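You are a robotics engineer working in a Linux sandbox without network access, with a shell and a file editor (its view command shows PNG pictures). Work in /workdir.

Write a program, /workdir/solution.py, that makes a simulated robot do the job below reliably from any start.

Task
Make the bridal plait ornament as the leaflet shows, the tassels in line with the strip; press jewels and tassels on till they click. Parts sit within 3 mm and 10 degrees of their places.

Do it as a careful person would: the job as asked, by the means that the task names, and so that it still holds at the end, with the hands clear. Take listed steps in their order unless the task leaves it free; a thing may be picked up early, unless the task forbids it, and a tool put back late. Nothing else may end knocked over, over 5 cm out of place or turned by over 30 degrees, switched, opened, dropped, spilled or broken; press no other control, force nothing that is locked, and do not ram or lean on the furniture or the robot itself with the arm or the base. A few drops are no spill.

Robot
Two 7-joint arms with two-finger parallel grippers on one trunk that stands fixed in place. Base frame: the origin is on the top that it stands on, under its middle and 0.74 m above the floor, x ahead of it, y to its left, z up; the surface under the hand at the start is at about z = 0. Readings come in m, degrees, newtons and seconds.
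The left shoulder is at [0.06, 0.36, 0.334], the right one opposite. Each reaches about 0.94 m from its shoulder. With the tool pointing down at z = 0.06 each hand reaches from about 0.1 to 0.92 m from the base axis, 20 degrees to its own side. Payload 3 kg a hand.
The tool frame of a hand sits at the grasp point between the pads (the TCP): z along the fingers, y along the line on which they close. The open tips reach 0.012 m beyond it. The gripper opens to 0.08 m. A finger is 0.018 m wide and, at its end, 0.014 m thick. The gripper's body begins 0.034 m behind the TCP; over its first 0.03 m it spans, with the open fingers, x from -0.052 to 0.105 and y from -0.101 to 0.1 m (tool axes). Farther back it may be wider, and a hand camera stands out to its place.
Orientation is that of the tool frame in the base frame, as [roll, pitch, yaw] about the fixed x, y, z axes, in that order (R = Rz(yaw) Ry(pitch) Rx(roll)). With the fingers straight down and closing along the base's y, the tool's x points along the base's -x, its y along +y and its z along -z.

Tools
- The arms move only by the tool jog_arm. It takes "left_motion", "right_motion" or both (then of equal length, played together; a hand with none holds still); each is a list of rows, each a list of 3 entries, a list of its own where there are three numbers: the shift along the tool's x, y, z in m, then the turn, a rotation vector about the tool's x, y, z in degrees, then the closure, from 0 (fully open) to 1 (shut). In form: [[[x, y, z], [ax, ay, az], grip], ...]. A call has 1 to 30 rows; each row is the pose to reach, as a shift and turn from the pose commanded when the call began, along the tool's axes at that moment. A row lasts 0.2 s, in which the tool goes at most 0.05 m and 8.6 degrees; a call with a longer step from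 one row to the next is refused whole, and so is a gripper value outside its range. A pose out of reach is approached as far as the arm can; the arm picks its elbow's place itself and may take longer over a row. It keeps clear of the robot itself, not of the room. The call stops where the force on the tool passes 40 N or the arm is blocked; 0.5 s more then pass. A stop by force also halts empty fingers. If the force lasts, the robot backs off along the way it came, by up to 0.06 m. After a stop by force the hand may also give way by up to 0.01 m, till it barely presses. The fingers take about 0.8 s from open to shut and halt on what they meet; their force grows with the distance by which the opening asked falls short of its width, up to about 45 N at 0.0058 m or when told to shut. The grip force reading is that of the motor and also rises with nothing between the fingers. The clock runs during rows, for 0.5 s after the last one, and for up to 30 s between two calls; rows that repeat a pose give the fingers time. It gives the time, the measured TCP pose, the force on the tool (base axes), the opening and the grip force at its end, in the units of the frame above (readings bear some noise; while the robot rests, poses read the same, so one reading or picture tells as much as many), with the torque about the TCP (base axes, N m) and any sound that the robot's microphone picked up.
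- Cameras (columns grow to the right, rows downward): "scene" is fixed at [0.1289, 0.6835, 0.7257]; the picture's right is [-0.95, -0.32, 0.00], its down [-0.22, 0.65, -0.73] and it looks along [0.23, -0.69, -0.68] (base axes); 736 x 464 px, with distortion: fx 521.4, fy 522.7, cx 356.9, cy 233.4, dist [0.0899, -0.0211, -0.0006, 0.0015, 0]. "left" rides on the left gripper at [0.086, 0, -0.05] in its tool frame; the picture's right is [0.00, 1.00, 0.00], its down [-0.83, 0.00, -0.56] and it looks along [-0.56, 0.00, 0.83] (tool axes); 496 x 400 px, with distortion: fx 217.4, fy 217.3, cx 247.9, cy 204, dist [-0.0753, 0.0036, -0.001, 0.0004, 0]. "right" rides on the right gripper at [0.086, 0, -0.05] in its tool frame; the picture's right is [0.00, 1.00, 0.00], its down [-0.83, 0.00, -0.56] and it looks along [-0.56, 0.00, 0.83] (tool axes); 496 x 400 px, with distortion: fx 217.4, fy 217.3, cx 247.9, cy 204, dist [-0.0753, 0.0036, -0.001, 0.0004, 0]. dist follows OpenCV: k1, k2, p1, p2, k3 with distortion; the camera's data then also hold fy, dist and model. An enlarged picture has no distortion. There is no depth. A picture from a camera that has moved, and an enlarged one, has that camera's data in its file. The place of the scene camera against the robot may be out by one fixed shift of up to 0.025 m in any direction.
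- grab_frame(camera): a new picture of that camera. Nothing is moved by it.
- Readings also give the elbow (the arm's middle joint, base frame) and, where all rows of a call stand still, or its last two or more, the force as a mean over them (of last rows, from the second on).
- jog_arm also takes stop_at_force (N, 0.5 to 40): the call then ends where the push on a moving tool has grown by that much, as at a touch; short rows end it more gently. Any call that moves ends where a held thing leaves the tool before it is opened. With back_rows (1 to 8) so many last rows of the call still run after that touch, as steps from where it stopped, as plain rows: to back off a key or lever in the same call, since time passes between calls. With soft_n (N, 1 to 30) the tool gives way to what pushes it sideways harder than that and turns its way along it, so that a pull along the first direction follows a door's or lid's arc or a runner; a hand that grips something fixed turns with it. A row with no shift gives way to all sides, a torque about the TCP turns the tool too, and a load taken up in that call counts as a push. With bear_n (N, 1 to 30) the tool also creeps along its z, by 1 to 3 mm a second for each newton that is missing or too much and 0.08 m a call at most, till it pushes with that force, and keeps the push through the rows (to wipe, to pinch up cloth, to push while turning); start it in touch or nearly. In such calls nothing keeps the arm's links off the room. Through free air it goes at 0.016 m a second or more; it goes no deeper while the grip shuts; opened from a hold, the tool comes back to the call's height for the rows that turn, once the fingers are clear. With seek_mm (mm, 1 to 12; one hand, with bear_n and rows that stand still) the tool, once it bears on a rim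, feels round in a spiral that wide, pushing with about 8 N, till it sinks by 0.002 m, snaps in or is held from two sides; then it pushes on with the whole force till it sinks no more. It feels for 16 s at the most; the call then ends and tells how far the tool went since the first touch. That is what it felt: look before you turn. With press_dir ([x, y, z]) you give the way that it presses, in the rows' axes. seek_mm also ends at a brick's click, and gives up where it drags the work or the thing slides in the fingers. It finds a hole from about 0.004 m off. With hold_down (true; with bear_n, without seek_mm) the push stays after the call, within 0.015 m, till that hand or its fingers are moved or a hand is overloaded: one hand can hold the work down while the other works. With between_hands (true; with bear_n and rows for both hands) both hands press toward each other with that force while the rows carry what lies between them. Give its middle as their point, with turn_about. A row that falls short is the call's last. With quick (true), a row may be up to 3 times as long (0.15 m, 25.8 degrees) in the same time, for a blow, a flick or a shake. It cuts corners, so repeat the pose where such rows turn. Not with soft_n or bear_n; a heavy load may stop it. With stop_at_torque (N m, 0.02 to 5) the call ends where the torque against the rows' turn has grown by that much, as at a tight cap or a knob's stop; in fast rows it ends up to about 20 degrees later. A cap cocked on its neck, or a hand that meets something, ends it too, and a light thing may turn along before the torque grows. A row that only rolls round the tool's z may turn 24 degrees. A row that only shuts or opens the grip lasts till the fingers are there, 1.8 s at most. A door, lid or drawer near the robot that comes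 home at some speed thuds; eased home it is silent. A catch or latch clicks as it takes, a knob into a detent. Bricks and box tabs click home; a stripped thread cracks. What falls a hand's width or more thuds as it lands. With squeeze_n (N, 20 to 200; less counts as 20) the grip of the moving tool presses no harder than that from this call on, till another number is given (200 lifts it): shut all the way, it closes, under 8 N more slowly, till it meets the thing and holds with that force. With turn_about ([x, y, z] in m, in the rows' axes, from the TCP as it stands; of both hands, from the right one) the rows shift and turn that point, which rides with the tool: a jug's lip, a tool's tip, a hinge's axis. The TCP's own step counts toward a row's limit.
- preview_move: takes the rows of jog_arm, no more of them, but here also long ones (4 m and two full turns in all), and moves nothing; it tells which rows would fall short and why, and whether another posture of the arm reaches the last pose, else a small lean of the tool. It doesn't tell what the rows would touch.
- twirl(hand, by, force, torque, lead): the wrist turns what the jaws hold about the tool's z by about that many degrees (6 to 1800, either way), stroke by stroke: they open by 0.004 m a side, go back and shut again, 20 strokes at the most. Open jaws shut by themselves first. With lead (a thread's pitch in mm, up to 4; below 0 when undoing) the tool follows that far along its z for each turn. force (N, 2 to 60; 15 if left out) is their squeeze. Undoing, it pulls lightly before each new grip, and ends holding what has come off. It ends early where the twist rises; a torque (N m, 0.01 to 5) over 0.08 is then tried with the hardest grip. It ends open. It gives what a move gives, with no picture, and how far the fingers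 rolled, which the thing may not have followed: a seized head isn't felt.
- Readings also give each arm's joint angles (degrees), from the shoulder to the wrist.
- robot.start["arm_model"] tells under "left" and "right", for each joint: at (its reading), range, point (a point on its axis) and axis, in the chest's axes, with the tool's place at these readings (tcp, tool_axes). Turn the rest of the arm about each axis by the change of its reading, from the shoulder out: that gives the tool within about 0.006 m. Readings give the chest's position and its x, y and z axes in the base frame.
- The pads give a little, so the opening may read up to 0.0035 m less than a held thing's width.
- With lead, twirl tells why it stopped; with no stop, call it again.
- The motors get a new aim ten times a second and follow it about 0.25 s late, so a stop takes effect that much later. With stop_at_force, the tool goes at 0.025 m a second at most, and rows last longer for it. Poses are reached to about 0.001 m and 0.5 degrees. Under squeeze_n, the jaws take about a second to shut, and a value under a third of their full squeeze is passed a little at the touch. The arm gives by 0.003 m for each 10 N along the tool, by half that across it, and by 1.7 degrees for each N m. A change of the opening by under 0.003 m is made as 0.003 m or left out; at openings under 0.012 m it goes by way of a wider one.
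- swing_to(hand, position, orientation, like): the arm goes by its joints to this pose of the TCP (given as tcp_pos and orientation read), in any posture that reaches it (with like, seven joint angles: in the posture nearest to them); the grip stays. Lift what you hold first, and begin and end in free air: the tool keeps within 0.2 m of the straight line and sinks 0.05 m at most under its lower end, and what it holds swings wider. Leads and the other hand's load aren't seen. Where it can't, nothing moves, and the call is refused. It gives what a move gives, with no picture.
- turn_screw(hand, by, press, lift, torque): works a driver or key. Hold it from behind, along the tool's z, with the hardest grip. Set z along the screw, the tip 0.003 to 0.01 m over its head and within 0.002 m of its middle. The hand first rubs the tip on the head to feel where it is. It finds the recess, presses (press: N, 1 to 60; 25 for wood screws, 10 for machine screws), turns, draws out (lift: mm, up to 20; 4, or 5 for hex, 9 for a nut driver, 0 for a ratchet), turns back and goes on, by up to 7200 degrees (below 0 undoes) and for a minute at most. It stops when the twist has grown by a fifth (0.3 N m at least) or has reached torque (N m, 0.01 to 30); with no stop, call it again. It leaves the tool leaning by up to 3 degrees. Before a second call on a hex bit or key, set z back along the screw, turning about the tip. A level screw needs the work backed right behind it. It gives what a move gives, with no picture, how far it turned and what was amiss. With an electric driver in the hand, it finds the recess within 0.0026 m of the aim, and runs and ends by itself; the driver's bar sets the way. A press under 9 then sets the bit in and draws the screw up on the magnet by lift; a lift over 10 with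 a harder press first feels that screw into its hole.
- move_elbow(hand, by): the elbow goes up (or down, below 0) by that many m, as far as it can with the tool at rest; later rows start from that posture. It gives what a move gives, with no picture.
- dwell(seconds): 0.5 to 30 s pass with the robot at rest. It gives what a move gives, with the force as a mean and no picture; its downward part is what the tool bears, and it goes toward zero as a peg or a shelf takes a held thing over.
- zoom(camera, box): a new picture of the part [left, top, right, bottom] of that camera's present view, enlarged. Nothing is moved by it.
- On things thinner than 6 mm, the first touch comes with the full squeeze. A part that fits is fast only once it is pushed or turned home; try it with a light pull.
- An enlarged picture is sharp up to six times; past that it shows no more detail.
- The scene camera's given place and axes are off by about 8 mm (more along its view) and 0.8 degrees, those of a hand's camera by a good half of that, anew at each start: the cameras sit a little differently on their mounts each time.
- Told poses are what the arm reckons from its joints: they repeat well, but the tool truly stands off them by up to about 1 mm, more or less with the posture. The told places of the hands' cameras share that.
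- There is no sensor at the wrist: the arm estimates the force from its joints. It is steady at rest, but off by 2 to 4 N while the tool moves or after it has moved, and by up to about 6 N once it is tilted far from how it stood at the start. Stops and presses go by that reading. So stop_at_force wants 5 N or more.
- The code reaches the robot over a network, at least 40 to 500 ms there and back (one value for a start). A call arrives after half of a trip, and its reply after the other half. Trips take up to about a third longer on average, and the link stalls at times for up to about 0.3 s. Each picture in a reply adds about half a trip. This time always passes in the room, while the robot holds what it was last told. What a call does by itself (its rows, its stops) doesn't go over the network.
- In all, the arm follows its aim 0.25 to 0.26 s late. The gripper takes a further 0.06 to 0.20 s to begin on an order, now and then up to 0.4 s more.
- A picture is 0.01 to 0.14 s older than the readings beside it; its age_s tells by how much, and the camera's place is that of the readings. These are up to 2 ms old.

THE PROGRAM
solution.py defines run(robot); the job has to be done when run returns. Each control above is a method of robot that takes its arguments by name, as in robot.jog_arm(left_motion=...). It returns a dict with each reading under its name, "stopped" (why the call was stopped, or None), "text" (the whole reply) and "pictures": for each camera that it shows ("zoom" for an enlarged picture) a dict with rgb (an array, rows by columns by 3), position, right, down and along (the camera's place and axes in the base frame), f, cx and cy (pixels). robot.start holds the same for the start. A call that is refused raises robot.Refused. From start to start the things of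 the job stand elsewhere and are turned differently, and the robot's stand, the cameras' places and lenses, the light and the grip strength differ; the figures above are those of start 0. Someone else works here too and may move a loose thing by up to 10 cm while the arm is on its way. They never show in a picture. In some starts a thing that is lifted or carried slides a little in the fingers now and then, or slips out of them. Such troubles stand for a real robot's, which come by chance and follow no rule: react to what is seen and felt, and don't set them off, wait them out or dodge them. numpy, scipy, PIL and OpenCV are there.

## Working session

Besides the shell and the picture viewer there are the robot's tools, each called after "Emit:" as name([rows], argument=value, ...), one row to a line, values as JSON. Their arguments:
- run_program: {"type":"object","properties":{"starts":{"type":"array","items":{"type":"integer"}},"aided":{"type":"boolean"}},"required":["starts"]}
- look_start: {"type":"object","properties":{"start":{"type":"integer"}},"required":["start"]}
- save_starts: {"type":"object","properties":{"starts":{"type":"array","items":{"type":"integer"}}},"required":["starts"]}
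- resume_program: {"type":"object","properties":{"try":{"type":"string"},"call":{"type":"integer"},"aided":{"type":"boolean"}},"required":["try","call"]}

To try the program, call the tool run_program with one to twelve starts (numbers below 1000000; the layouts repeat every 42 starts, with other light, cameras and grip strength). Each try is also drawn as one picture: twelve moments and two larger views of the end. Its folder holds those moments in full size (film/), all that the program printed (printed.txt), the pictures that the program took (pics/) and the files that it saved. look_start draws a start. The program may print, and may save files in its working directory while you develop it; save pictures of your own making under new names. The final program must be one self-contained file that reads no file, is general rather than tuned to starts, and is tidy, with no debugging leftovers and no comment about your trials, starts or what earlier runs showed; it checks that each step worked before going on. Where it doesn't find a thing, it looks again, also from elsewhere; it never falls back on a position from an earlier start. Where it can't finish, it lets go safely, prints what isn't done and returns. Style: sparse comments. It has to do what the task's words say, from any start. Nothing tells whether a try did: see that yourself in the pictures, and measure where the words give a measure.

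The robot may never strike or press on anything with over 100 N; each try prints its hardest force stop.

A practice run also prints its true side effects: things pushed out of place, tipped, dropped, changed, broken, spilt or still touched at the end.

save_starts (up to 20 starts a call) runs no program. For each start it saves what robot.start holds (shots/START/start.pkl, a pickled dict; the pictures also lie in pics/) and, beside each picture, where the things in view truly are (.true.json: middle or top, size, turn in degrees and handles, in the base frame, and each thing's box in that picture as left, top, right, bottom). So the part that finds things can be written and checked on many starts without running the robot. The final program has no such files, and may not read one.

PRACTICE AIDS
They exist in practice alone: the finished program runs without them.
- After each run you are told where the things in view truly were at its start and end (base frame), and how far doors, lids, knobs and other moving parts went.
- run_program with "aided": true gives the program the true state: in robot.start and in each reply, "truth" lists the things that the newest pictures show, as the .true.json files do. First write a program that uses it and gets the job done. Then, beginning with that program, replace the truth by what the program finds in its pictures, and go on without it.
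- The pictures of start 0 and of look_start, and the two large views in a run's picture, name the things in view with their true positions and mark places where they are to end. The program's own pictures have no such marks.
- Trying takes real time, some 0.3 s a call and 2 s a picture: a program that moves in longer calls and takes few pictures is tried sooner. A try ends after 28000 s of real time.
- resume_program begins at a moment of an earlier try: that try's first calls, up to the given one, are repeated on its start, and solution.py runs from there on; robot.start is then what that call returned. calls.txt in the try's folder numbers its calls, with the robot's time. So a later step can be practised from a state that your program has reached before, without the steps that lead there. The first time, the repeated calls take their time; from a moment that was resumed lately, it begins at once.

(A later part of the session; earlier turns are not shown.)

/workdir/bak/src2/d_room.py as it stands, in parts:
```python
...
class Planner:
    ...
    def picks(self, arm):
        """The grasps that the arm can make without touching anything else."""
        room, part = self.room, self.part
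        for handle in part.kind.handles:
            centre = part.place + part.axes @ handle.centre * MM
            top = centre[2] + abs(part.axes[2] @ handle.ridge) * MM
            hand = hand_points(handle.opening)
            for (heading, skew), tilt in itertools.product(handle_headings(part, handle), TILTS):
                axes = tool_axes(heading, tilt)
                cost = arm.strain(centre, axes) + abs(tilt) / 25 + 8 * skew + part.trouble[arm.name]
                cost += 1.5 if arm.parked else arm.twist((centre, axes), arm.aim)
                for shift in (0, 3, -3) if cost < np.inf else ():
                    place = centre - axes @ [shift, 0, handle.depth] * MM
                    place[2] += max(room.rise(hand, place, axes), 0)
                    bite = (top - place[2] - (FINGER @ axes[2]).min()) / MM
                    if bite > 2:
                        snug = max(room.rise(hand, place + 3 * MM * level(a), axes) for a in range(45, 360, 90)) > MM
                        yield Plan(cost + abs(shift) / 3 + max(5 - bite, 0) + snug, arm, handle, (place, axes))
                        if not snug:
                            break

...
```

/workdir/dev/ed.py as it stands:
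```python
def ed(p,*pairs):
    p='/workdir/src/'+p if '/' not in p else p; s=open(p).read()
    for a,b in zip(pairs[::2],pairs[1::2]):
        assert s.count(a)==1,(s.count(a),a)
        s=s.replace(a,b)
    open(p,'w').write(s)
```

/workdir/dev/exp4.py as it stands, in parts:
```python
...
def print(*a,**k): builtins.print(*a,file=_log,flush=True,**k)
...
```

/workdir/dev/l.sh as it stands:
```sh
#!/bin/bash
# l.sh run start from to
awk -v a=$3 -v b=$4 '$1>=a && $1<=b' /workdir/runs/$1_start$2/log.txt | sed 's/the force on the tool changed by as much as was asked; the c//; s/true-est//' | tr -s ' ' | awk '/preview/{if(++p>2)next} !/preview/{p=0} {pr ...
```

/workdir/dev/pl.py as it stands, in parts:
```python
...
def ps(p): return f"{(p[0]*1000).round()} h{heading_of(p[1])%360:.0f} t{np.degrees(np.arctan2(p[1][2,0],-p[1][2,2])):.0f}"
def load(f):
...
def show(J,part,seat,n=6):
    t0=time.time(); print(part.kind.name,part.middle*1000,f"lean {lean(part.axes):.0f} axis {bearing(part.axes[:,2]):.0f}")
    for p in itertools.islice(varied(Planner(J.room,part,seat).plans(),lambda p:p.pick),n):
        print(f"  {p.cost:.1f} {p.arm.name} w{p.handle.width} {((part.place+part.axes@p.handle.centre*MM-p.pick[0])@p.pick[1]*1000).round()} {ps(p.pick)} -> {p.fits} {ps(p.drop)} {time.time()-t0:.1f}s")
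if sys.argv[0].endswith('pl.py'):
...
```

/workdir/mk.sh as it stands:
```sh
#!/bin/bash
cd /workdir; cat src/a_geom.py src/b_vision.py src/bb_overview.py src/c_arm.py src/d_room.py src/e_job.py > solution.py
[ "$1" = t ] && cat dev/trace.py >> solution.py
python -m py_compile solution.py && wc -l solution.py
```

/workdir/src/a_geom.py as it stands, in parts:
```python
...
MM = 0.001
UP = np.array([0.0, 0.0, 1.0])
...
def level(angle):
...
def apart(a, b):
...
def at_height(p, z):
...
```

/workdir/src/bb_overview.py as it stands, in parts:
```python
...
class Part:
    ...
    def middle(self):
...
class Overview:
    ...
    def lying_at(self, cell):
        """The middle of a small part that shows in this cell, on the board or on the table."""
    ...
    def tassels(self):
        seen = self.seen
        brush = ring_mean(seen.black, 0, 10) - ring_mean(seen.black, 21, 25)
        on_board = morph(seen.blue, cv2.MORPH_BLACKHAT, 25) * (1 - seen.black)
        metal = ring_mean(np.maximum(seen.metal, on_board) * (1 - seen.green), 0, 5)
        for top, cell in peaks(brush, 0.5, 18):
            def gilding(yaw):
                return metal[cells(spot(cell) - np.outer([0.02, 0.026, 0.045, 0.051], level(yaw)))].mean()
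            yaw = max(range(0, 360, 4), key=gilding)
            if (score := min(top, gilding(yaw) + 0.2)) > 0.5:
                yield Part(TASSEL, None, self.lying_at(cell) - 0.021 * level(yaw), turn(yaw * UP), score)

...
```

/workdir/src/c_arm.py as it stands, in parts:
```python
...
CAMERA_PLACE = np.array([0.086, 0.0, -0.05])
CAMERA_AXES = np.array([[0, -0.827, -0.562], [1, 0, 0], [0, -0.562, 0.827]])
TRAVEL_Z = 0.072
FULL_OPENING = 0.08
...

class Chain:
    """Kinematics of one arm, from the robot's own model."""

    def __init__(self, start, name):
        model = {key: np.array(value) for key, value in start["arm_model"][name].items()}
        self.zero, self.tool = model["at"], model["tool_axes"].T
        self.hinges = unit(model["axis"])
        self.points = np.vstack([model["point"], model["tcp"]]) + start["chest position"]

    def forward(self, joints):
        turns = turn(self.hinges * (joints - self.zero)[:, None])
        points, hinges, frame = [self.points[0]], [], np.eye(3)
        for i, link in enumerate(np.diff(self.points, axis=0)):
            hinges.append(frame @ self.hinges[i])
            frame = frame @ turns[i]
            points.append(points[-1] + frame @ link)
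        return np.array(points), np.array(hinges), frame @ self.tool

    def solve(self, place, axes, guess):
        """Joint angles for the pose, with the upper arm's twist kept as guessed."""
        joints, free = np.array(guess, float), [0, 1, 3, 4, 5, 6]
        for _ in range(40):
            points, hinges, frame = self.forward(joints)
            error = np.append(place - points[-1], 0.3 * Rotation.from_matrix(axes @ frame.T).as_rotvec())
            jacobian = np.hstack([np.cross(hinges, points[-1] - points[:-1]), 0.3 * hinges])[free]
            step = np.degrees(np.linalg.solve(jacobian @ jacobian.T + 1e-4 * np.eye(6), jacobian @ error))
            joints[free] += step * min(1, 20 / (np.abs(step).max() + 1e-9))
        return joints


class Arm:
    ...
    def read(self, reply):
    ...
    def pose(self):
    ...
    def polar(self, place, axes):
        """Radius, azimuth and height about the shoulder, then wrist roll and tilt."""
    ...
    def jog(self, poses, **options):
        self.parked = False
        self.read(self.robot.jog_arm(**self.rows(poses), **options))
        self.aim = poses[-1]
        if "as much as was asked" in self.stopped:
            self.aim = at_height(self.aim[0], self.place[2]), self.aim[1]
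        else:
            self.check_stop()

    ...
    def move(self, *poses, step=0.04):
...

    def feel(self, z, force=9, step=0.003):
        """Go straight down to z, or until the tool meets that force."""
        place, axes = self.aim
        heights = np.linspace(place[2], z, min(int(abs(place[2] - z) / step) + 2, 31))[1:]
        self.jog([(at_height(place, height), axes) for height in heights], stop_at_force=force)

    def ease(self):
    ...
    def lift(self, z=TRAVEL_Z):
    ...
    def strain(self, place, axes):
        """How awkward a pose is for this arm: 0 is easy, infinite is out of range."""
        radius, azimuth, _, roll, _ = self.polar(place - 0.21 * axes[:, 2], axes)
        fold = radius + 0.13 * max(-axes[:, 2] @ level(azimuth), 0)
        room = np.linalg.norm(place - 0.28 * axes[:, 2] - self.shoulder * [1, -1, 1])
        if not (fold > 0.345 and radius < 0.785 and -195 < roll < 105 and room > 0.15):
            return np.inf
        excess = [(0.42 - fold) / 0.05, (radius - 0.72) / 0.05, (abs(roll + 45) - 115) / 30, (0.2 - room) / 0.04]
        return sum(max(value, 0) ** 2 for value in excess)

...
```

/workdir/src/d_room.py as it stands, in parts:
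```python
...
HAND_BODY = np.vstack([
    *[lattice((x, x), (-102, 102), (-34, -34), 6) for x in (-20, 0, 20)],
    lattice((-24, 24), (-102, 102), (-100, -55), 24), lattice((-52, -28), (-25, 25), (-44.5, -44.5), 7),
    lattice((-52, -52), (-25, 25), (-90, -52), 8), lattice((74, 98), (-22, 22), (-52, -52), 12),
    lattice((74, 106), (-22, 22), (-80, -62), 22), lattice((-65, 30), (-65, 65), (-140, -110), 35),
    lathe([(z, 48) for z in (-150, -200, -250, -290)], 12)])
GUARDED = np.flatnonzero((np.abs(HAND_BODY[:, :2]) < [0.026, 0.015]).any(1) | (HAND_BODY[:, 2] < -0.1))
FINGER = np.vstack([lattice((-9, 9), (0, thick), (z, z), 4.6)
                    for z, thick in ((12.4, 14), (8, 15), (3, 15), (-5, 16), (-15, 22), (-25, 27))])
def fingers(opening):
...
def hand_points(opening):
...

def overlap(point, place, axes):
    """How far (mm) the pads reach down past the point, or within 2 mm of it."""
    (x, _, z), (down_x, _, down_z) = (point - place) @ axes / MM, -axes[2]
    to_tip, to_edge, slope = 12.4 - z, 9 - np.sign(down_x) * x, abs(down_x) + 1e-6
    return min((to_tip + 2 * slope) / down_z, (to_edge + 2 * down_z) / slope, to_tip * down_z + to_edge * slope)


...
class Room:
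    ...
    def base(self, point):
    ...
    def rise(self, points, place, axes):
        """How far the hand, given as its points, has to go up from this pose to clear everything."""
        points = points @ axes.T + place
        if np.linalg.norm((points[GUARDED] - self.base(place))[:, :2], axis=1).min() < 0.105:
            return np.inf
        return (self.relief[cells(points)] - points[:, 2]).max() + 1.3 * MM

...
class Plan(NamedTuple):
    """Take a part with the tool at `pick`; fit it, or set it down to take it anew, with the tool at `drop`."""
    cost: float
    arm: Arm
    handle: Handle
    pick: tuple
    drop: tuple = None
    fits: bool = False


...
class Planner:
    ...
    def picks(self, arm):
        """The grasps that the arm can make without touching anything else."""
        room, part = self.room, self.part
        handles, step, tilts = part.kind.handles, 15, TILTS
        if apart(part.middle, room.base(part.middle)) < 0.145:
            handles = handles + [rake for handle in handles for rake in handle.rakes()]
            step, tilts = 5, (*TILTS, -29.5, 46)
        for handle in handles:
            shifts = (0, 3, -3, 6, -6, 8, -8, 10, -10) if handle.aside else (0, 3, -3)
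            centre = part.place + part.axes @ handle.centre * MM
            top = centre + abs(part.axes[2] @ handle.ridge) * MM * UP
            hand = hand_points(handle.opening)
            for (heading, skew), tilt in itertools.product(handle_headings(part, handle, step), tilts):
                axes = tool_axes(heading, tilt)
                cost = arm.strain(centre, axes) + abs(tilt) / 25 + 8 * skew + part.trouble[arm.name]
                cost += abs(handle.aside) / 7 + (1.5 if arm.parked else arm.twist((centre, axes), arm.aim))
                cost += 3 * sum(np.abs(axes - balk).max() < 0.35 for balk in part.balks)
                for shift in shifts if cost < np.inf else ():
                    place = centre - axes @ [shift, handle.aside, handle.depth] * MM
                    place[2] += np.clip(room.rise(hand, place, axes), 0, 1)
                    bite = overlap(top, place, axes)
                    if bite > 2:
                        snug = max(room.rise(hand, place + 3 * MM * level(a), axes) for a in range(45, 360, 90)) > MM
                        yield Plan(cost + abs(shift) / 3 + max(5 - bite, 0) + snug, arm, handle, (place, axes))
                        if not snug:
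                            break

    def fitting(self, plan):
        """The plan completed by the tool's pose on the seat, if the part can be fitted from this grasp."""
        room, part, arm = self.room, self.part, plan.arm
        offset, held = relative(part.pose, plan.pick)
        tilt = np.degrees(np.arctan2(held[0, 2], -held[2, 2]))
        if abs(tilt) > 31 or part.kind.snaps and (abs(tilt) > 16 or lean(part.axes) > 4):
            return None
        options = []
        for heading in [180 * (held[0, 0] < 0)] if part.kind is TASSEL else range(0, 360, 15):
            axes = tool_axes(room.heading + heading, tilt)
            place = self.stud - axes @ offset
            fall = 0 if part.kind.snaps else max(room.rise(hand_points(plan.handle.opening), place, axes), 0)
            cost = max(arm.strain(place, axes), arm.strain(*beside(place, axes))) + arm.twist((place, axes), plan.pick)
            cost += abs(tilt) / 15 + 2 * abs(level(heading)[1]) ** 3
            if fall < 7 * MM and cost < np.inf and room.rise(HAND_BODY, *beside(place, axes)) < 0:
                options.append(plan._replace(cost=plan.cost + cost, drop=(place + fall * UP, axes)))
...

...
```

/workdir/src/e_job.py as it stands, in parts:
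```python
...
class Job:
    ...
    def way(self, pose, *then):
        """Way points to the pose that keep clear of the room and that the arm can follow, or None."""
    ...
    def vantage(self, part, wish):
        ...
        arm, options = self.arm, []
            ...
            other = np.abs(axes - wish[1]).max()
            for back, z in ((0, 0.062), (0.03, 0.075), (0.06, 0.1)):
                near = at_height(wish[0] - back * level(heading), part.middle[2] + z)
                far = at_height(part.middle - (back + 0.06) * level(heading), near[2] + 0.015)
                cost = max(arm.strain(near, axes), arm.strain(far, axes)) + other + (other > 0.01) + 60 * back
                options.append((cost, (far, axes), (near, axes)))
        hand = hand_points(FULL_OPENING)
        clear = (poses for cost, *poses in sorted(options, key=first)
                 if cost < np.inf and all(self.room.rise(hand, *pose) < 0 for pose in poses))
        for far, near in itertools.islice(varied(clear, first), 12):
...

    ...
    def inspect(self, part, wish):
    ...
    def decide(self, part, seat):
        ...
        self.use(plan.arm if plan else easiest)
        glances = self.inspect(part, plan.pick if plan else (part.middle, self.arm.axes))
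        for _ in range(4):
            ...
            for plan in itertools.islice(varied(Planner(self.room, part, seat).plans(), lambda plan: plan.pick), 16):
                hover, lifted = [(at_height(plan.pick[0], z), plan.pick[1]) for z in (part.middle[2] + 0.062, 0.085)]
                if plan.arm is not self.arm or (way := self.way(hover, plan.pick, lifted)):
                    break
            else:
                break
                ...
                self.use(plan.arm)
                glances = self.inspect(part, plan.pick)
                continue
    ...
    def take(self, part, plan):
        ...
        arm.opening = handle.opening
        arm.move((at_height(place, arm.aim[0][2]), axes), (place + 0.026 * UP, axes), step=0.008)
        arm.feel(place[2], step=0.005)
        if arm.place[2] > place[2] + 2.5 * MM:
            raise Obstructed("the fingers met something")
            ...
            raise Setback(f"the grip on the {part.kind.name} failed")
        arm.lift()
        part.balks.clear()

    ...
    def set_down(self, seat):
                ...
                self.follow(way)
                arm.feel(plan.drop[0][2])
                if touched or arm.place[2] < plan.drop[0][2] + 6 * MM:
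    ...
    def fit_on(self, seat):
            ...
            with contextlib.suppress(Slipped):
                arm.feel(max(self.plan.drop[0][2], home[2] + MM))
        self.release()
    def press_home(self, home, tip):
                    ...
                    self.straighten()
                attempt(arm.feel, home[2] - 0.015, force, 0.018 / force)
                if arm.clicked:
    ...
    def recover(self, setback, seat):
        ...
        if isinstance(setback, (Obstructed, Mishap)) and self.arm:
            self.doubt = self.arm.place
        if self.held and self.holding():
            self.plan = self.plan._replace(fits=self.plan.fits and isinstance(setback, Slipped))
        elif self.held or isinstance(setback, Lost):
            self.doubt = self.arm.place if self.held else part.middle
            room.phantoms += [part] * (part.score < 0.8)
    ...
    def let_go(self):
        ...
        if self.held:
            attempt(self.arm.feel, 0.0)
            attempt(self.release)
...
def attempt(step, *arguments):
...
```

```bash
cd /workdir
python - <<'E'
exec(open('dev/ed.py').read())
ed('d_room.py',
'''GUARDED = np.flatnonzero((np.abs(HAND_BODY[:, :2]) < [0.026, 0.015]).any(1) | (HAND_BODY[:, 2] < -0.1))
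''','',
'''def overlap(point''','''# The points of the hand that the robot keeps away from an arm's base.
GUARDED = np.flatnonzero([abs(x) < 0.026 or abs(y) < 0.015 or z < -0.1 for x, y, z in hand_points(0)])


def overlap(point''',
'''        if np.linalg.norm((points[GUARDED] - self.base(place))[:, :2], axis=1).min() < 0.105:
''','''        x, y, z = (points[GUARDED] - at_height(self.base(place), 0)).T
        if np.any((np.hypot(x, y) < 0.105) & (z > 0.033)):
''',
'''    pick: tuple
''','''    pick: tuple
    entry: np.ndarray
''',
'''    """Take a part with the tool at `pick`; fit it, or set it down to take it anew, with the tool at `drop`."""''',
'''    """Go in from `entry` and take a part at `pick`; at `drop`, fit it or set it down to take it anew."""''',
'''                    if bite > 2:
''','''                    if bite > 2 and (entry := self.entry(hand, place, axes)) is not None:
''',
'''arm, handle, (place, axes))
                        if not snug:
                            break
''','''arm, handle, (place, axes), entry)
                        if not snug:
                            break

    def entry(self, hand, place, axes):
        """Where the way in to a grasp begins: above it or, close to an arm's base, back along the fingers."""
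        entry = place + 0.026 * UP
        for back in range(6, 60, 6):
            if entry[2] > place[2] + 0.017 and self.room.rise(OPEN_HAND, at_height(entry, TRAVEL_Z), axes) < np.inf:
                return entry
            entry = place - back * MM * axes[:, 2]
            if self.room.rise(hand, entry, axes) > 0:
                break
        return None
''',
'''GUARDED = np.flatnonzero([abs(x) < 0.026 or abs(y) < 0.015 or z < -0.1 for x, y, z in hand_points(0)])''',
'''GUARDED = np.flatnonzero([abs(x) < 0.026 or abs(y) < 0.015 or z < -0.1 for x, y, z in OPEN_HAND])''',
'''# The points of the hand that''','''OPEN_HAND = hand_points(FULL_OPENING)
# The points of the hand that''',
'''        options = []
        for heading in [180''','''        options, hand = [], hand_points(plan.handle.opening)
        for heading in [180''',
'max(room.rise(hand_points(plan.handle.opening), place, axes), 0)','max(room.rise(hand, place, axes), 0)',
'room.rise(HAND_BODY, *beside','room.rise(hand, *beside')
ed('c_arm.py',
'''            self.aim = at_height(self.aim[0], self.place[2]), self.aim[1]
''','''            place, axes = min(poses, key=lambda pose: abs(pose[0][2] - self.place[2]))
            self.aim = at_height(place, self.place[2]), axes
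''',
'''    def feel(self, z, force=9, step=0.003):
        """Go straight down to z, or until the tool meets that force."""
        place, axes = self.aim
        heights = np.linspace(place[2], z, min(int(abs(place[2] - z) / step) + 2, 31))[1:]
        self.jog([(at_height(place, height), axes) for height in heights], stop_at_force=force)
''','''    def feel(self, goal, force=9, step=0.003):
        """Go straight to the goal, or until the tool meets that force."""
        place, axes = self.aim
        line = np.linspace(place, goal, min(int(np.linalg.norm(goal - place) / step) + 2, 31))[1:]
        self.jog([(point, axes) for point in line], stop_at_force=force)

    def lower(self, z, force=9, step=0.003):
        self.feel(at_height(self.aim[0], z), force, step)
''',
'''        radius, azimuth, _, roll, _ = self.polar(place - 0.21 * axes[:, 2], axes)
''','''        wrist = place - 0.21 * axes[:, 2]
        radius, azimuth, _, roll, _ = self.polar(wrist, axes)
''',
'''        if not (fold > 0.345 and radius < 0.785 and -195 < roll < 105 and room > 0.15):
            return np.inf
        excess = [(0.42 - fold) / 0.05, (radius - 0.72) / 0.05, (abs(roll + 45) - 115) / 30, (0.2 - room) / 0.04]
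''','''        trunk = np.hypot(*(self.shoulder + np.clip(-self.shoulder @ level(azimuth), 0, radius) * level(azimuth))[:2])
        if not (fold > 0.345 and radius < 0.785 and -195 < roll < 105 and room > 0.15 and trunk > 0.105):
            return np.inf
        excess = [(0.42 - fold) / 0.05, (radius - 0.72) / 0.05, (abs(roll + 45) - 115) / 30, (0.2 - room) / 0.04,
                  (0.13 - trunk) / 0.02]
''',
'''        wrist = place - 0.21 * axes[:, 2]
        radius, azimuth, _, roll, _ = self.polar(wrist, axes)
''','''        radius, azimuth, _, roll, _ = self.polar(place - 0.21 * axes[:, 2], axes)
''')
ed('e_job.py',
'''        hand = hand_points(FULL_OPENING)
''','',
'self.room.rise(hand, *pose) < 0 for pose in poses','self.room.rise(OPEN_HAND, *pose) < 0 for pose in poses',
'''                hover, lifted = [(at_height(plan.pick[0], z), plan.pick[1]) for z in (part.middle[2] + 0.062, 0.085)]
                if plan.arm is not self.arm or (way := self.way(hover, plan.pick, lifted)):
''','''                hover, entry, lifted = [(at_height(plan.entry, z), plan.pick[1])
                                        for z in (part.middle[2] + 0.062, plan.entry[2], 0.085)]
                if plan.arm is not self.arm or (way := self.way(hover, entry, plan.pick, entry, lifted)):
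''',
'''        arm.move((at_height(place, arm.aim[0][2]), axes), (place + 0.026 * UP, axes), step=0.008)
        arm.feel(place[2], step=0.005)
''','''        arm.move((at_height(plan.entry, arm.aim[0][2]), axes), (plan.entry, axes), step=0.008)
        arm.feel(place, step=0.005)
''',
'''        arm.lift()
        part.balks.clear()''','''        if apart(plan.entry, place) > MM:
            arm.move((plan.entry, axes), step=0.005)
        arm.lift()
        part.balks.clear()''',
'arm.feel(plan.drop[0][2])','arm.lower(plan.drop[0][2])',
'arm.feel(max(self.plan','arm.lower(max(self.plan',
'attempt(arm.feel, home','attempt(arm.lower, home',
'attempt(self.arm.feel, 0.0)','attempt(self.arm.lower, 0.0)',
'''            self.doubt = self.arm.place
        if self.held and''','''            self.doubt = self.arm.place
        if isinstance(setback, Mishap) and self.arm and part:
            part.trouble[self.arm.name] += 2
            part.balks.append(self.arm.axes)
        if self.held and''')
E
ls runs/032_start58/dump* runs/032_start65/dump*; python dev/pl.py 032_start58/dump 032_start65/dump
```

```text
runs/032_start58/dump449.pkl
runs/032_start58/dump573.pkl
runs/032_start58/dump679.pkl
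runs/032_start58/dump794.pkl
runs/032_start58/dump822.pkl
runs/032_start58/dump925.pkl
runs/032_start65/dump301.pkl
runs/032_start65/dump320.pkl
runs/032_start65/dump329.pkl
runs/032_start65/dump339.pkl
runs/032_start65/dump390.pkl
runs/032_start65/dump400.pkl
jewel [ 179.14 -351.53    8.33] lean 92 axis 42
  17.7 left w20 [-1. 28. 11.] [ 199. -372.   16.] h212 t46 -> False [ 373. -278.   29.] h180 t-33 1.0s
  17.5 left w20 [-3. 28.  9.] [ 197. -373.   16.] h212 t52 -> False [ 373. -278.   28.] h180 t-25 1.1s
  19.7 left w20 [ -1. -28.  10.] [ 198. -373.   17.] h32 t-30 -> False [ 417. -203.   28.] h30 t52 1.5s
jewel [ 168.94 -349.03    9.  ] lean 0 axis 0
  17.0 left w20 [ -6. -27.  14.] [ 192. -369.   17.] h25 t-30 -> False [ 294. -343.   29.] h30 t-25 1.3s
  17.7 left w20 [-5. 27. 13.] [ 188. -327.   17.] h340 t-30 -> False [ 280. -298.   29.] h0 t-25 1.4s
  18.1 left w20 [-6. 28. 14.] [ 188. -326.   17.] h345 t-30 -> False [ 282. -298.   29.] h0 t-25 1.5s
```

```bash
cd /workdir && python - <<'E'
exec(open('dev/ed.py').read())
ed('d_room.py','    entry: np.ndarray\n','    entry: tuple\n',
'if bite > 2 and (entry := self.entry(hand, place, axes)) is not None:','if bite > 2 and (entry := self.entry(hand, place, axes)):',
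'''                return entry
''','''                return entry, axes
''')
ed('e_job.py',
'''                hover, entry, lifted = [(at_height(plan.entry, z), plan.pick[1])
                                        for z in (part.middle[2] + 0.062, plan.entry[2], 0.085)]
                if plan.arm is not self.arm or (way := self.way(hover, entry, plan.pick, entry, lifted)):
''','''                hover = at_height(plan.entry[0], part.middle[2] + 0.062), plan.entry[1]
                if plan.arm is not self.arm or (way := self.way(hover, plan.entry, plan.pick)):
''',
'self.inspect(part, plan.pick if plan else','self.inspect(part, plan.entry if plan else',
'glances = self.inspect(part, plan.pick)','glances = self.inspect(part, plan.entry)',
'arm.move((at_height(plan.entry, arm.aim[0][2]), axes), (plan.entry, axes), step=0.008)','arm.move((at_height(plan.entry[0], arm.aim[0][2]), axes), plan.entry, step=0.008)',
'''        if apart(plan.entry, place) > MM:
            arm.move((plan.entry, axes), step=0.005)''','''        if apart(plan.entry[0], place) > MM:
            arm.move(plan.entry, step=0.005)''')
ed('dev/pl.py','{ps(p.pick)} ->','{ps(p.pick)} e{((p.entry[0]-p.pick[0])*1000).round()} ->')
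E
python dev/pl.py 032_start58/dump 032_start65/dump; python dev/loc.py 032_start40 tassel | cut -c1-200; bash dev/l.sh 032 40 385 445
```

```text
jewel [ 179.14 -351.53    8.33] lean 92 axis 42
  17.7 left w20 [-1. 28. 11.] [ 199. -372.   16.] h212 t46 e[18. 11. 21.] -> False [ 373. -278.   29.] h180 t-33 1.3s
  17.5 left w20 [-3. 28.  9.] [ 197. -373.   16.] h212 t52 e[20. 12. 18.] -> False [ 373. -278.   28.] h180 t-25 1.4s
  19.7 left w20 [ -1. -28.  10.] [ 198. -373.   17.] h32 t-30 e[10.  6. 21.] -> False [ 417. -203.   28.] h30 t52 1.9s
jewel [ 168.94 -349.03    9.  ] lean 0 axis 0
  17.0 left w20 [ -6. -27.  14.] [ 192. -369.   17.] h25 t-30 e[11.  5. 21.] -> False [ 294. -343.   29.] h30 t-25 1.2s
  17.7 left w20 [-5. 27. 13.] [ 188. -327.   17.] h340 t-30 e[11. -4. 21.] -> False [ 280. -298.   29.] h0 t-25 1.3s
  18.1 left w20 [-6. 28. 14.] [ 188. -326.   17.] h345 t-30 e[11. -3. 21.] -> False [ 282. -298.   29.] h0 t-25 1.4s
032_start40 378  [-0.7 -0.3 -0.6] lean 0/1 [0.95, 0.87] 0.9s
032_start40 399 LOST [-1.8 -9.5 13. ] lean 0/1 [0.3, 0.03] 0.8s
032_start40 410 LOST [-0.8 -6.  13. ] lean 0/1 [0.49, 0.09] 0.8s
032_start40 421  [-0.3 -0.6 -0.6] lean 0/1 [0.44, 0.81] 0.8s
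032_start40 435 LOST [-0.8 -8.2 13. ] lean 0/1 [0.44, 0.11] 0.8s
032_start40 446  [-0.4 -0.6 -0.6] lean 0/1 [0.45, 0.8] 0.9s
032_start40 469  [-1.3  0.4 -0.6] lean 0/1 [0.98, 0.98] 0.9s
032_start40 493  [-0.3  0.3 -0.6] lean 0/1 [0.94, 0.95] 0.9s
032_start40 520  [-0.8 -0.  -0.6] lean 0/1 [0.64, 0.92] 0.7s
385 635 width 12.8 held [-0.2 -0. 25.9] pitch -0.0 yaw -180 j[ 58. 14. 10. 149. -8. 17. -29.]
388 638 pin origin [351. -37.4]
390 641 slide(tool) [ 0.4 0.6 -0.2] tilt 0/0 yaw -89.0
391 641 straight h269.6 | [-0.6 -0.4 0.2] tilt 0 yaw -89.0
392 646 stop [352.7 151.3 47.2] [-1.6, -0.1, 1.1]
393 646 straight h269.6 | [-0.9 -0.1 0. ] tilt 1 yaw -89.0
394 651 heard snap
394 651 stop [352.1 151. 44.7] [-0.9, 0.7, -0.6]
394 651 release [352.1 151. 44.7] h270 t-0 j[ 55. 34. 4. 118. -5. 28. -26.]
396 655 == tassel 2 (real 728 cpu 38)
401 661 SETBACK Lost the tassel is not where it was | [-1.8 -9.5 13. ] tilt 1 yaw -79.0
407 666 stock tN(190,357)0.99 tN(340,333)1.00
412 677 SETBACK Lost the tassel is not where it was | [-0.8 -6. 13. ] tilt 1 yaw -79.0
418 682 stock tN(190,357)0.99 tN(340,335)1.00
423 692 loc r None [344.5 300.5 12. ] lean 0 yaw 101 | [-0.3 -0.6 -0.6] tilt 1 yaw -79.0
426 697 SETBACK Lost the tassel is not where it was | [-0.3 -0.6 -0.6] tilt 1 yaw -79.0
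432 701 stock tN(190,357)0.99 tN(340,335)1.00
437 712 SETBACK Lost the tassel is not where it was | [-0.8 -8.2 13. ] tilt 1 yaw -79.0
443 717 stock tN(190,357)0.99 tN(340,333)1.00
```

```bash
cd /workdir && python dev/tr.py 032_start40 4 399 401 410 412 421 423 426 437; cat dev/loc.py
```

```text
exec(open('/workdir/dev/tr.py').read())
def kind_of(e): return min((k for k in (JEWEL,TASSEL,SMALL,MEDIUM,LARGE) if k.name==e['part'][0]),key=lambda k:abs(k.shape.radius-e['part'][1]))
def job_for(e):
    J=Job.__new__(Job); J.room=Room([]); J.room.origin,J.room.heading=e['strip']; J.room.tall=np.zeros(GRID,np.float32); J.room.refresh(); return J
def pairs(run):
    T=trace(run)
    return [(a,b) for a,b in zip(T,T[1:]) if a['tag']==b['tag']=='inspect' and b['n']==a['n']+2]
def relocate(es):
    e=es[0]; k=kind_of(e); J=job_for(e); P=Part(k,None,e['part'][2]+e['part'][3]@k.shape.middle,e['part'][3],1); G=[]
    for x in es: J.arm=SimpleNamespace(look=lambda *a:view(x)); G.append(J.glance(P))
    try: J.locate(P,G,k.rests); lost=''
    except Lost: lost='LOST'
    return P,G,lost
if sys.argv[0].endswith('loc.py'):
    ims=[]
    for run in sys.argv[1].split(','):
      for es in pairs(run):
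        e=es[0]
        if e['part'][0]!=sys.argv[2] or (sys.argv[3:] and str(e['n']) not in sys.argv[3:]): continue
        t0=time.time(); P,G,lost=relocate(es)
        t=min((t for t in e['truth'] if P.kind.name in t['name']),key=lambda t:np.linalg.norm(t['centre']-P.middle),default=dict(centre=np.zeros(3),tilt=0))
        print(run,e['n'],lost,((t['centre']-P.middle)*1000).round(1),f"lean {lean(P.axes):.0f}/{t['tilt']}",[round(float(P.kind.shape.likeness(g[2],P.place,P.axes)),2) for g in G],f"{time.time()-t0:.1f}s")
        for g in G:
            im=overlay(g[0],P.kind.shape,P.place,P.axes); k=300/max(im.shape); ims.append(cv2.resize(im,None,fx=k,fy=k,interpolation=cv2.INTER_AREA))
            if len(sys.argv)>3: ims.append(cv2.resize(np.uint8(np.clip(g[2].evidence[...,[BODY,TINT,HOLE]]*100+128,0,255)),ims[-1].shape[1::-1]))
    sheet(ims[:24],4 if len(sys.argv)>3 else 6)
```

View /workdir/dev/t.png

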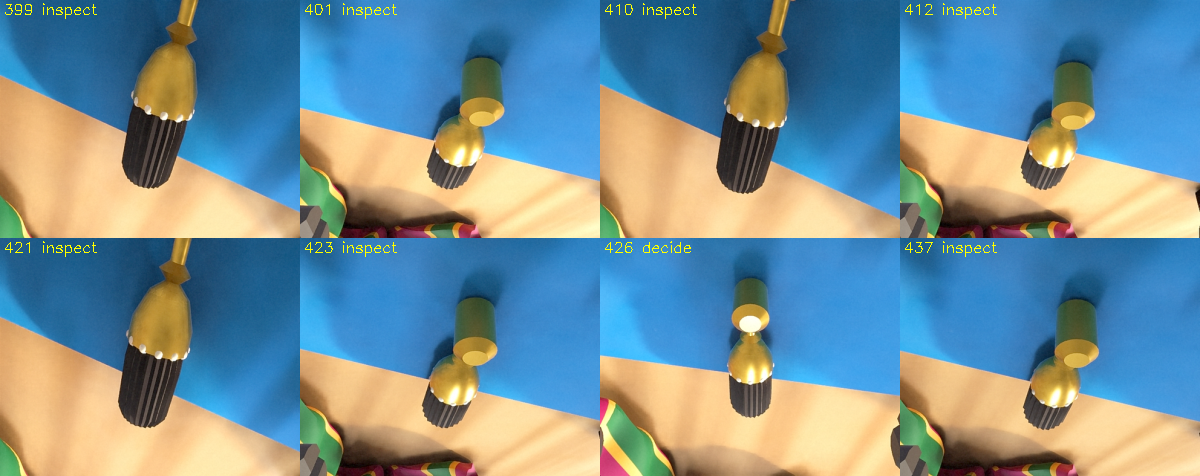

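```bash
cd /workdir && python - <<'E'
exec(open('dev/ed.py').read())
ed('bb_overview.py','self.lying_at(cell) - 0.021 * level(yaw), turn','self.lying_at(cell - 21 * level(yaw)[:2]), turn')
ed('c_arm.py','''class Chain:''','''def in_view(pose, point, radius):
    """Whether all within the radius of the point lies below the top edge of the hand camera's picture."""
    _, down, along = ((point - pose[0]) @ pose[1] - CAMERA_PLACE) @ CAMERA_AXES
    return 0.73 * down + 0.68 * along > radius


class Chain:''')
ed('e_job.py','''            for back, z in ((0, 0.062), (0.03, 0.075), (0.06, 0.1)):
                near = at_height(wish[0] - back * level(heading), part.middle[2] + z)
                far = at_height(part.middle - (back + 0.06) * level(heading), near[2] + 0.015)
                cost = max(arm.strain(near, axes), arm.strain(far, axes)) + other + (other > 0.01) + 60 * back
                options.append((cost, (far, axes), (near, axes)))
        clear = (poses for cost, *poses in sorted(options, key=first)
                 if cost < np.inf and all(self.room.rise(OPEN_HAND, *pose) < 0 for pose in poses))
''','''            for back, stride in itertools.product((0, 0.03, 0.06), (0.06, 0.045, -0.05)):
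                near = at_height(wish[0] - back * level(heading), part.middle[2] + 0.062 + 0.6 * back)
                far = near - stride * level(heading) + 0.015 * UP
                cost = max(arm.strain(near, axes), arm.strain(far, axes)) + other + (other > 0.01) + 60 * back
                options.append((cost - 5 * stride, (far, axes), (near, axes)))

        def fair(pose):
            return in_view(pose, part.middle, part.kind.shape.radius + 0.016) and self.room.rise(OPEN_HAND, *pose) < 0

        clear = (poses for cost, *poses in sorted(options, key=first) if cost < np.inf and all(map(fair, poses)))
''')
E
python - <<'E'
import pickle,numpy as np
v=[]
for i in range(44):
    s=pickle.load(open(f'/workdir/shots/{i}/start.pkl','rb'))
    for a in('left','right'): p=s['pictures'][a]; v.append(np.degrees(np.arctan(p['cy']/p['f'])))
print(np.percentile(v,[0,10,50,90,100]))
E
./mk.sh t
```

```text
[43.17867863 43.17867863 43.17867863 43.17867863 43.17867863]
1614 solution.py
```

Emit:
run_program(starts=[13,58,65,4,7,14], aided=true)

```text
start 13: the program ran to its end; ended at 749 s after 545 calls; force stops 0; side effects: none; picture: runs/037_start13/film.png
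truly, at the start (base frame, m): large bud wreath middle [0.448, -0.013, 0.028], turned -90.0 degrees; large bud wreath middle [0.448, 0.242, 0.028], turned -59.0 degrees; medium bud wreath middle [0.448, -0.183, 0.028], turned -28.0 degrees; medium bud wreath middle [0.448, 0.157, 0.028], turned 3.0 degrees; small bud wreath middle [0.448, -0.098, 0.028], turned 34.0 degrees; small bud wreath middle [0.448, 0.072, 0.028], turned 65.0 degrees; jewel middle [0.184, -0.238, 0.007], turned 166.0 degrees; jewel middle [0.2, 0.279, 0.007], turned 67.0 degrees; jewel middle [0.184, -0.324, 0.007], turned -15.0 degrees; jewel middle [0.283, 0.001, 0.019], turned 171.0 degrees; jewel middle [0.34, -0.354, 0.019], turned -135.0 degrees; jewel middle [0.264, -0.261, 0.019], turned -150.0 degrees; tassel middle [0.346, 0.17, 0.022], turned 172.0 degrees; tassel middle [0.314, 0.267, 0.022], turned 51.0 degrees; tassel middle [0.18, 0.182, 0.01], turned -63.0 degrees; plait ornament leaflet middle [0.621, -0.044, 0.133], turned -89.0 degrees
truly, at the end (base frame, m): large bud wreath middle [0.353, -0.248, 0.025], turned -134.0 degrees; large bud wreath middle [0.352, -0.185, 0.025], turned -103.0 degrees; medium bud wreath middle [0.352, -0.125, 0.025], turned 2.0 degrees; medium bud wreath middle [0.352, -0.07, 0.025], turned -12.0 degrees; small bud wreath middle [0.351, -0.019, 0.025], turned 64.0 degrees; small bud wreath middle [0.351, 0.027, 0.025], turned -55.0 degrees; jewel middle [0.352, -0.125, 0.038], turned -166.0 degrees; jewel middle [0.353, -0.184, 0.038], turned 127.0 degrees; jewel middle [0.353, -0.248, 0.038], turned -46.0 degrees; jewel middle [0.352, 0.027, 0.038], turned -173.0 degrees; jewel middle [0.352, -0.019, 0.038], turned -120.0 degrees;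 jewel middle [0.352, -0.07, 0.038], turned -135.0 degrees; tassel middle [0.35, 0.126, 0.031], turned -88.0 degrees; tassel middle [0.376, 0.096, 0.031], turned -88.0 degrees; tassel middle [0.325, 0.096, 0.031], turned -88.0 degrees
The ornament is complete.

start 58: the program ran to its end; ended at 699 s after 528 calls; force stops 0; side effects: none; picture: runs/037_start58/film.png
truly, at the start (base frame, m): large bud wreath middle [0.398, 0.037, 0.028], turned -90.0 degrees; large bud wreath middle [0.398, 0.292, 0.028], turned -59.0 degrees; medium bud wreath middle [0.398, -0.133, 0.028], turned -28.0 degrees; medium bud wreath middle [0.398, 0.207, 0.028], turned 3.0 degrees; small bud wreath middle [0.398, -0.048, 0.028], turned 34.0 degrees; small bud wreath middle [0.398, 0.122, 0.028], turned 65.0 degrees; jewel middle [0.238, 0.231, 0.019], turned 152.0 degrees; jewel middle [0.128, -0.089, 0.007], turned -75.0 degrees; jewel middle [0.232, -0.287, 0.019], turned 124.0 degrees; jewel middle [0.151, 0.048, 0.007], turned 144.0 degrees; jewel middle [0.119, -0.255, 0.007], turned 56.0 degrees; jewel middle [0.177, -0.353, 0.01], turned 132.0 degrees; tassel middle [0.306, 0.226, 0.022], turned -30.0 degrees; tassel middle [0.13, -0.039, 0.01], turned 17.0 degrees; tassel middle [0.184, 0.324, 0.022], turned 123.0 degrees; silk kerchief middle [0.313, 0.509, 0.026], its own corners [[0.205, 0.49, 0.064], [0.225, 0.605, 0.0], [0.453, 0.471, 0.001], [0.363, 0.385, 0.036]], 27% lying open
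truly, at the end (base frame, m): large bud wreath middle [0.301, -0.198, 0.025], turned -124.0 degrees; large bud wreath middle [0.302, -0.134, 0.025], turned -103.0 degrees; medium bud wreath middle [0.303, -0.074, 0.025], turned 17.0 degrees; medium bud wreath middle [0.303, -0.02, 0.025], turned -13.0 degrees; small bud wreath middle [0.303, 0.031, 0.025], turned 3.0 degrees; small bud wreath middle [0.303, 0.077, 0.025], turned 79.0 degrees; jewel middle [0.303, 0.031, 0.038], turned 137.0 degrees; jewel middle [0.303, -0.02, 0.038], turned -75.0 degrees; jewel middle [0.302, -0.075, 0.038], turned 152.0 degrees; jewel middle [0.303, 0.077, 0.038], turned 84.0 degrees; jewel middle [0.302, -0.198, 0.038], turned 90.0 degrees; jewel middle [0.302, -0.134, 0.038], turned -136.0 degrees; tassel middle [0.303, 0.176, 0.031], turned -90.0 degrees; tassel middle [0.277, 0.146, 0.031], turned -90.0 degrees; tassel middle [0.329, 0.146, 0.031], turned -89.0 degrees
The ornament is complete.

start 65: the program ran to its end; ended at 1075 s after 1532 calls; force stops 0; side effects: none; picture: runs/037_start65/film.png
truly, at the start (base frame, m): large bud wreath middle [0.448, -0.063, 0.028], turned -90.0 degrees; large bud wreath middle [0.448, 0.192, 0.028], turned -59.0 degrees; medium bud wreath middle [0.448, -0.233, 0.028], turned -28.0 degrees; medium bud wreath middle [0.448, 0.107, 0.028], turned 3.0 degrees; small bud wreath middle [0.448, -0.148, 0.028], turned 34.0 degrees; small bud wreath middle [0.448, 0.022, 0.028], turned 65.0 degrees; jewel middle [0.25, -0.126, 0.019], turned 61.0 degrees; jewel middle [0.168, -0.348, 0.007], turned 108.0 degrees; jewel middle [0.29, -0.178, 0.019], turned 76.0 degrees; jewel middle [0.43, -0.363, 0.019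], turned -59.0 degrees; jewel middle [0.189, -0.125, 0.007], turned 36.0 degrees; jewel middle [0.182, -0.061, 0.007], turned 143.0 degrees; tassel middle [0.185, 0.19, 0.01], turned -45.0 degrees; tassel middle [0.188, 0.045, 0.01], turned 25.0 degrees; tassel middle [0.342, 0.119, 0.022], turned 165.0 degrees; plait ornament leaflet middle [0.614, -0.103, 0.133], turned -86.0 degrees
truly, at the end (base frame, m): large bud wreath middle [0.353, -0.299, 0.025], turned -180.0 degrees; large bud wreath middle [0.353, -0.235, 0.025], turned -104.0 degrees; medium bud wreath middle [0.353, -0.175, 0.025], turned -59.0 degrees; medium bud wreath middle [0.353, -0.121, 0.025], turned -13.0 degrees; small bud wreath middle [0.353, -0.07, 0.025], turned 63.0 degrees; small bud wreath middle [0.354, -0.024, 0.025], turned 110.0 degrees; jewel middle [0.163, -0.296, 0.007], turned 106.0 degrees; jewel middle [0.354, -0.07, 0.038], turned 90.0 degrees; jewel middle [0.354, -0.024, 0.038], turned -16.0 degrees; jewel middle [0.189, -0.125, 0.007], turned 36.0 degrees; jewel middle [0.182, -0.061, 0.007], turned 143.0 degrees; tassel middle [0.188, 0.045, 0.01], turned 25.0 degrees; tassel middle [0.342, 0.119, 0.022], turned 165.0 degrees; plait strip middle [0.353, -0.14, 0.025], turned -90.0 degrees; plait board middle [0.353, -0.078, 0.013], turned -90.0 degrees
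Not done: green jewel on stud 3, red jewel on stud 4, green jewel on stud 5, red jewel on stud 6, tassel 1, tassel 2, tassel 3

start 4: the program ran to its end; ended at 660 s after 450 calls; force stops 0; side effects: none; picture: runs/037_start4/film.png
truly, at the start (base frame, m): large bud wreath middle [0.448, -0.013, 0.028], turned -90.0 degrees; large bud wreath middle [0.448, 0.242, 0.028], turned -59.0 degrees; medium bud wreath middle [0.448, -0.183, 0.028], turned -28.0 degrees; medium bud wreath middle [0.448, 0.157, 0.028], turned 3.0 degrees; small bud wreath middle [0.448, -0.098, 0.028], turned 34.0 degrees; small bud wreath middle [0.448, 0.072, 0.028], turned 65.0 degrees; jewel middle [0.211, -0.083, 0.007], turned -38.0 degrees; jewel middle [0.386, 0.175, 0.019], turned 68.0 degrees; jewel middle [0.251, -0.117, 0.019], turned -159.0 degrees; jewel middle [0.434, -0.245, 0.019], turned 99.0 degrees; jewel middle [0.186, 0.002, 0.007], turned -77.0 degrees; jewel middle [0.194, -0.157, 0.007], turned -61.0 degrees; tassel middle [0.167, 0.222, 0.01], turned 27.0 degrees; tassel middle [0.296, 0.173, 0.022], turned -146.0 degrees; tassel middle [0.161, 0.115, 0.01], turned -155.0 degrees; plait ornament leaflet middle [0.623, -0.042, 0.133], turned -91.0 degrees
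truly, at the end (base frame, m): large bud wreath middle [0.352, -0.247, 0.025], turned -134.0 degrees; large bud wreath middle [0.352, -0.183, 0.025], turned -103.0 degrees; medium bud wreath middle [0.353, -0.123, 0.025], turned 1.0 degrees; medium bud wreath middle [0.353, -0.068, 0.025], turned -12.0 degrees; small bud wreath middle [0.354, -0.018, 0.025], turned 64.0 degrees; small bud wreath middle [0.354, 0.028, 0.025], turned 34.0 degrees; jewel middle [0.353, -0.123, 0.038], turned 37.0 degrees; jewel middle [0.353, 0.028, 0.038], turned 54.0 degrees; jewel middle [0.353, -0.018, 0.038], turned -145.0 degrees; jewel middle [0.353, -0.183, 0.038], turned 114.0 degrees; jewel middle [0.352, -0.247, 0.038], turned -77.0 degrees; jewel middle [0.353, -0.068, 0.038], turned -16.0 degrees; tassel middle [0.38, 0.098, 0.031], turned -91.0 degrees; tassel middle [0.353, 0.128, 0.031], turned -90.0 degrees; tassel middle [0.327, 0.098, 0.031], turned -90.0 degrees
The ornament is complete.

start 7: the program ran to its end; ended at 1043 s after 680 calls; force stops 1, the hardest at 40 N; side effects: none; picture: runs/037_start7/film.png
truly, at the start (base frame, m): large bud wreath middle [0.448, 0.087, 0.028], turned -90.0 degrees; large bud wreath middle [0.448, 0.342, 0.028], turned -59.0 degrees; medium bud wreath middle [0.448, -0.083, 0.028], turned -28.0 degrees; medium bud wreath middle [0.448, 0.257, 0.028], turned 3.0 degrees; small bud wreath middle [0.448, 0.002, 0.028], turned 34.0 degrees; small bud wreath middle [0.448, 0.172, 0.028], turned 65.0 degrees; jewel middle [0.188, -0.262, 0.007], turned 0.0 degrees; jewel middle [0.186, 0.268, 0.007], turned -173.0 degrees; jewel middle [0.188, 0.091, 0.007], turned 5.0 degrees; jewel middle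 [0.193, 0.003, 0.007], turned -45.0 degrees; jewel middle [0.188, -0.083, 0.007], turned -86.0 degrees; jewel middle [0.186, -0.194, 0.007], turned -118.0 degrees; tassel middle [0.197, 0.202, 0.017], turned 179.0 degrees; tassel middle [0.31, 0.357, 0.022], turned -139.0 degrees; tassel middle [0.339, 0.301, 0.022], turned -5.0 degrees; plait ornament leaflet middle [0.616, 0.077, 0.133], turned -94.0 degrees
truly, at the end (base frame, m): large bud wreath middle [0.251, -0.28, 0.028], turned -103.0 degrees; large bud wreath middle [0.253, -0.216, 0.028], turned -113.0 degrees; medium bud wreath middle [0.254, -0.156, 0.028], turned 28.0 degrees; medium bud wreath middle [0.256, -0.101, 0.028], turned -5.0 degrees; small bud wreath middle [0.257, -0.051, 0.028], turned 77.0 degrees; small bud wreath middle [0.258, -0.004, 0.028], turned -43.0 degrees; jewel middle [0.176, -0.302, 0.007], turned -117.0 degrees; jewel middle [0.186, 0.268, 0.007], turned -173.0 degrees; jewel middle [0.188, 0.091, 0.007], turned 5.0 degrees; jewel middle [0.372, 0.191, 0.019], turned -128.0 degrees; jewel middle [0.186, -0.084, 0.007], turned -91.0 degrees; jewel middle [0.178, -0.199, 0.007], turned -124.0 degrees; tassel middle [0.138, 0.143, 0.01], turned 126.0 degrees; tassel middle [0.307, 0.297, 0.022], turned -143.0 degrees; tassel middle [0.332, 0.239, 0.022], turned -7.0 degrees
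Not done: white wreath on stud 2, green jewel on stud 1, red jewel on stud 2, green jewel on stud 3, red jewel on stud 4, green jewel on stud 5, red jewel on stud 6, tassel 1, tassel 2, tassel 3

start 14: the program ran to its end; ended at 837 s after 538 calls; force stops 0; side effects: none; picture: runs/037_start14/film.png
truly, at the start (base frame, m): large bud wreath middle [0.448, -0.013, 0.028], turned -90.0 degrees; large bud wreath middle [0.448, 0.242, 0.028], turned -59.0 degrees; medium bud wreath middle [0.448, -0.183, 0.028], turned -28.0 degrees; medium bud wreath middle [0.448, 0.157, 0.028], turned 3.0 degrees; small bud wreath middle [0.448, -0.098, 0.028], turned 34.0 degrees; small bud wreath middle [0.448, 0.072, 0.028], turned 65.0 degrees; jewel middle [0.27, -0.275, 0.019], turned -15.0 degrees; jewel middle [0.199, -0.177, 0.007], turned -156.0 degrees; jewel middle [0.301, -0.394, 0.007], turned 130.0 degrees; jewel middle [0.183, -0.262, 0.007], turned 69.0 degrees; jewel middle [0.183, 0.061, 0.007], turned -132.0 degrees; jewel middle [0.225, 0.022, 0.019], turned 151.0 degrees; tassel middle [0.281, 0.205, 0.022], turned -12.0 degrees; tassel middle [0.161, -0.068, 0.01], turned -134.0 degrees; tassel middle [0.257, 0.133, 0.022], turned 57.0 degrees; plait ornament leaflet middle [0.624, -0.034, 0.133], turned -93.0 degrees
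truly, at the end (base frame, m): large bud wreath middle [0.354, -0.25, 0.025], turned -134.0 degrees; large bud wreath middle [0.353, -0.186, 0.025], turned -104.0 degrees; medium bud wreath middle [0.353, -0.127, 0.025], turned 18.0 degrees; medium bud wreath middle [0.353, -0.071, 0.025], turned -11.0 degrees; small bud wreath middle [0.352, -0.021, 0.025], turned 64.0 degrees; small bud wreath middle [0.352, 0.025, 0.025], turned 50.0 degrees; jewel middle [0.353, -0.02, 0.038], turned 1.0 degrees; jewel middle [0.353, -0.071, 0.038], turned -95.0 degrees; jewel middle [0.354, -0.249, 0.038], turned -105.0 degrees; jewel middle [0.354, -0.185, 0.038], turned 84.0 degrees; jewel middle [0.353, -0.126, 0.038], turned 165.0 degrees; jewel middle [0.352, 0.026, 0.038], turned 151.0 degrees; tassel middle [0.326, 0.095, 0.031], turned -90.0 degrees; tassel middle [0.377, 0.095, 0.031], turned -89.0 degrees; tassel middle [0.352, 0.125, 0.031], turned -91.0 degrees
The ornament is complete.
```

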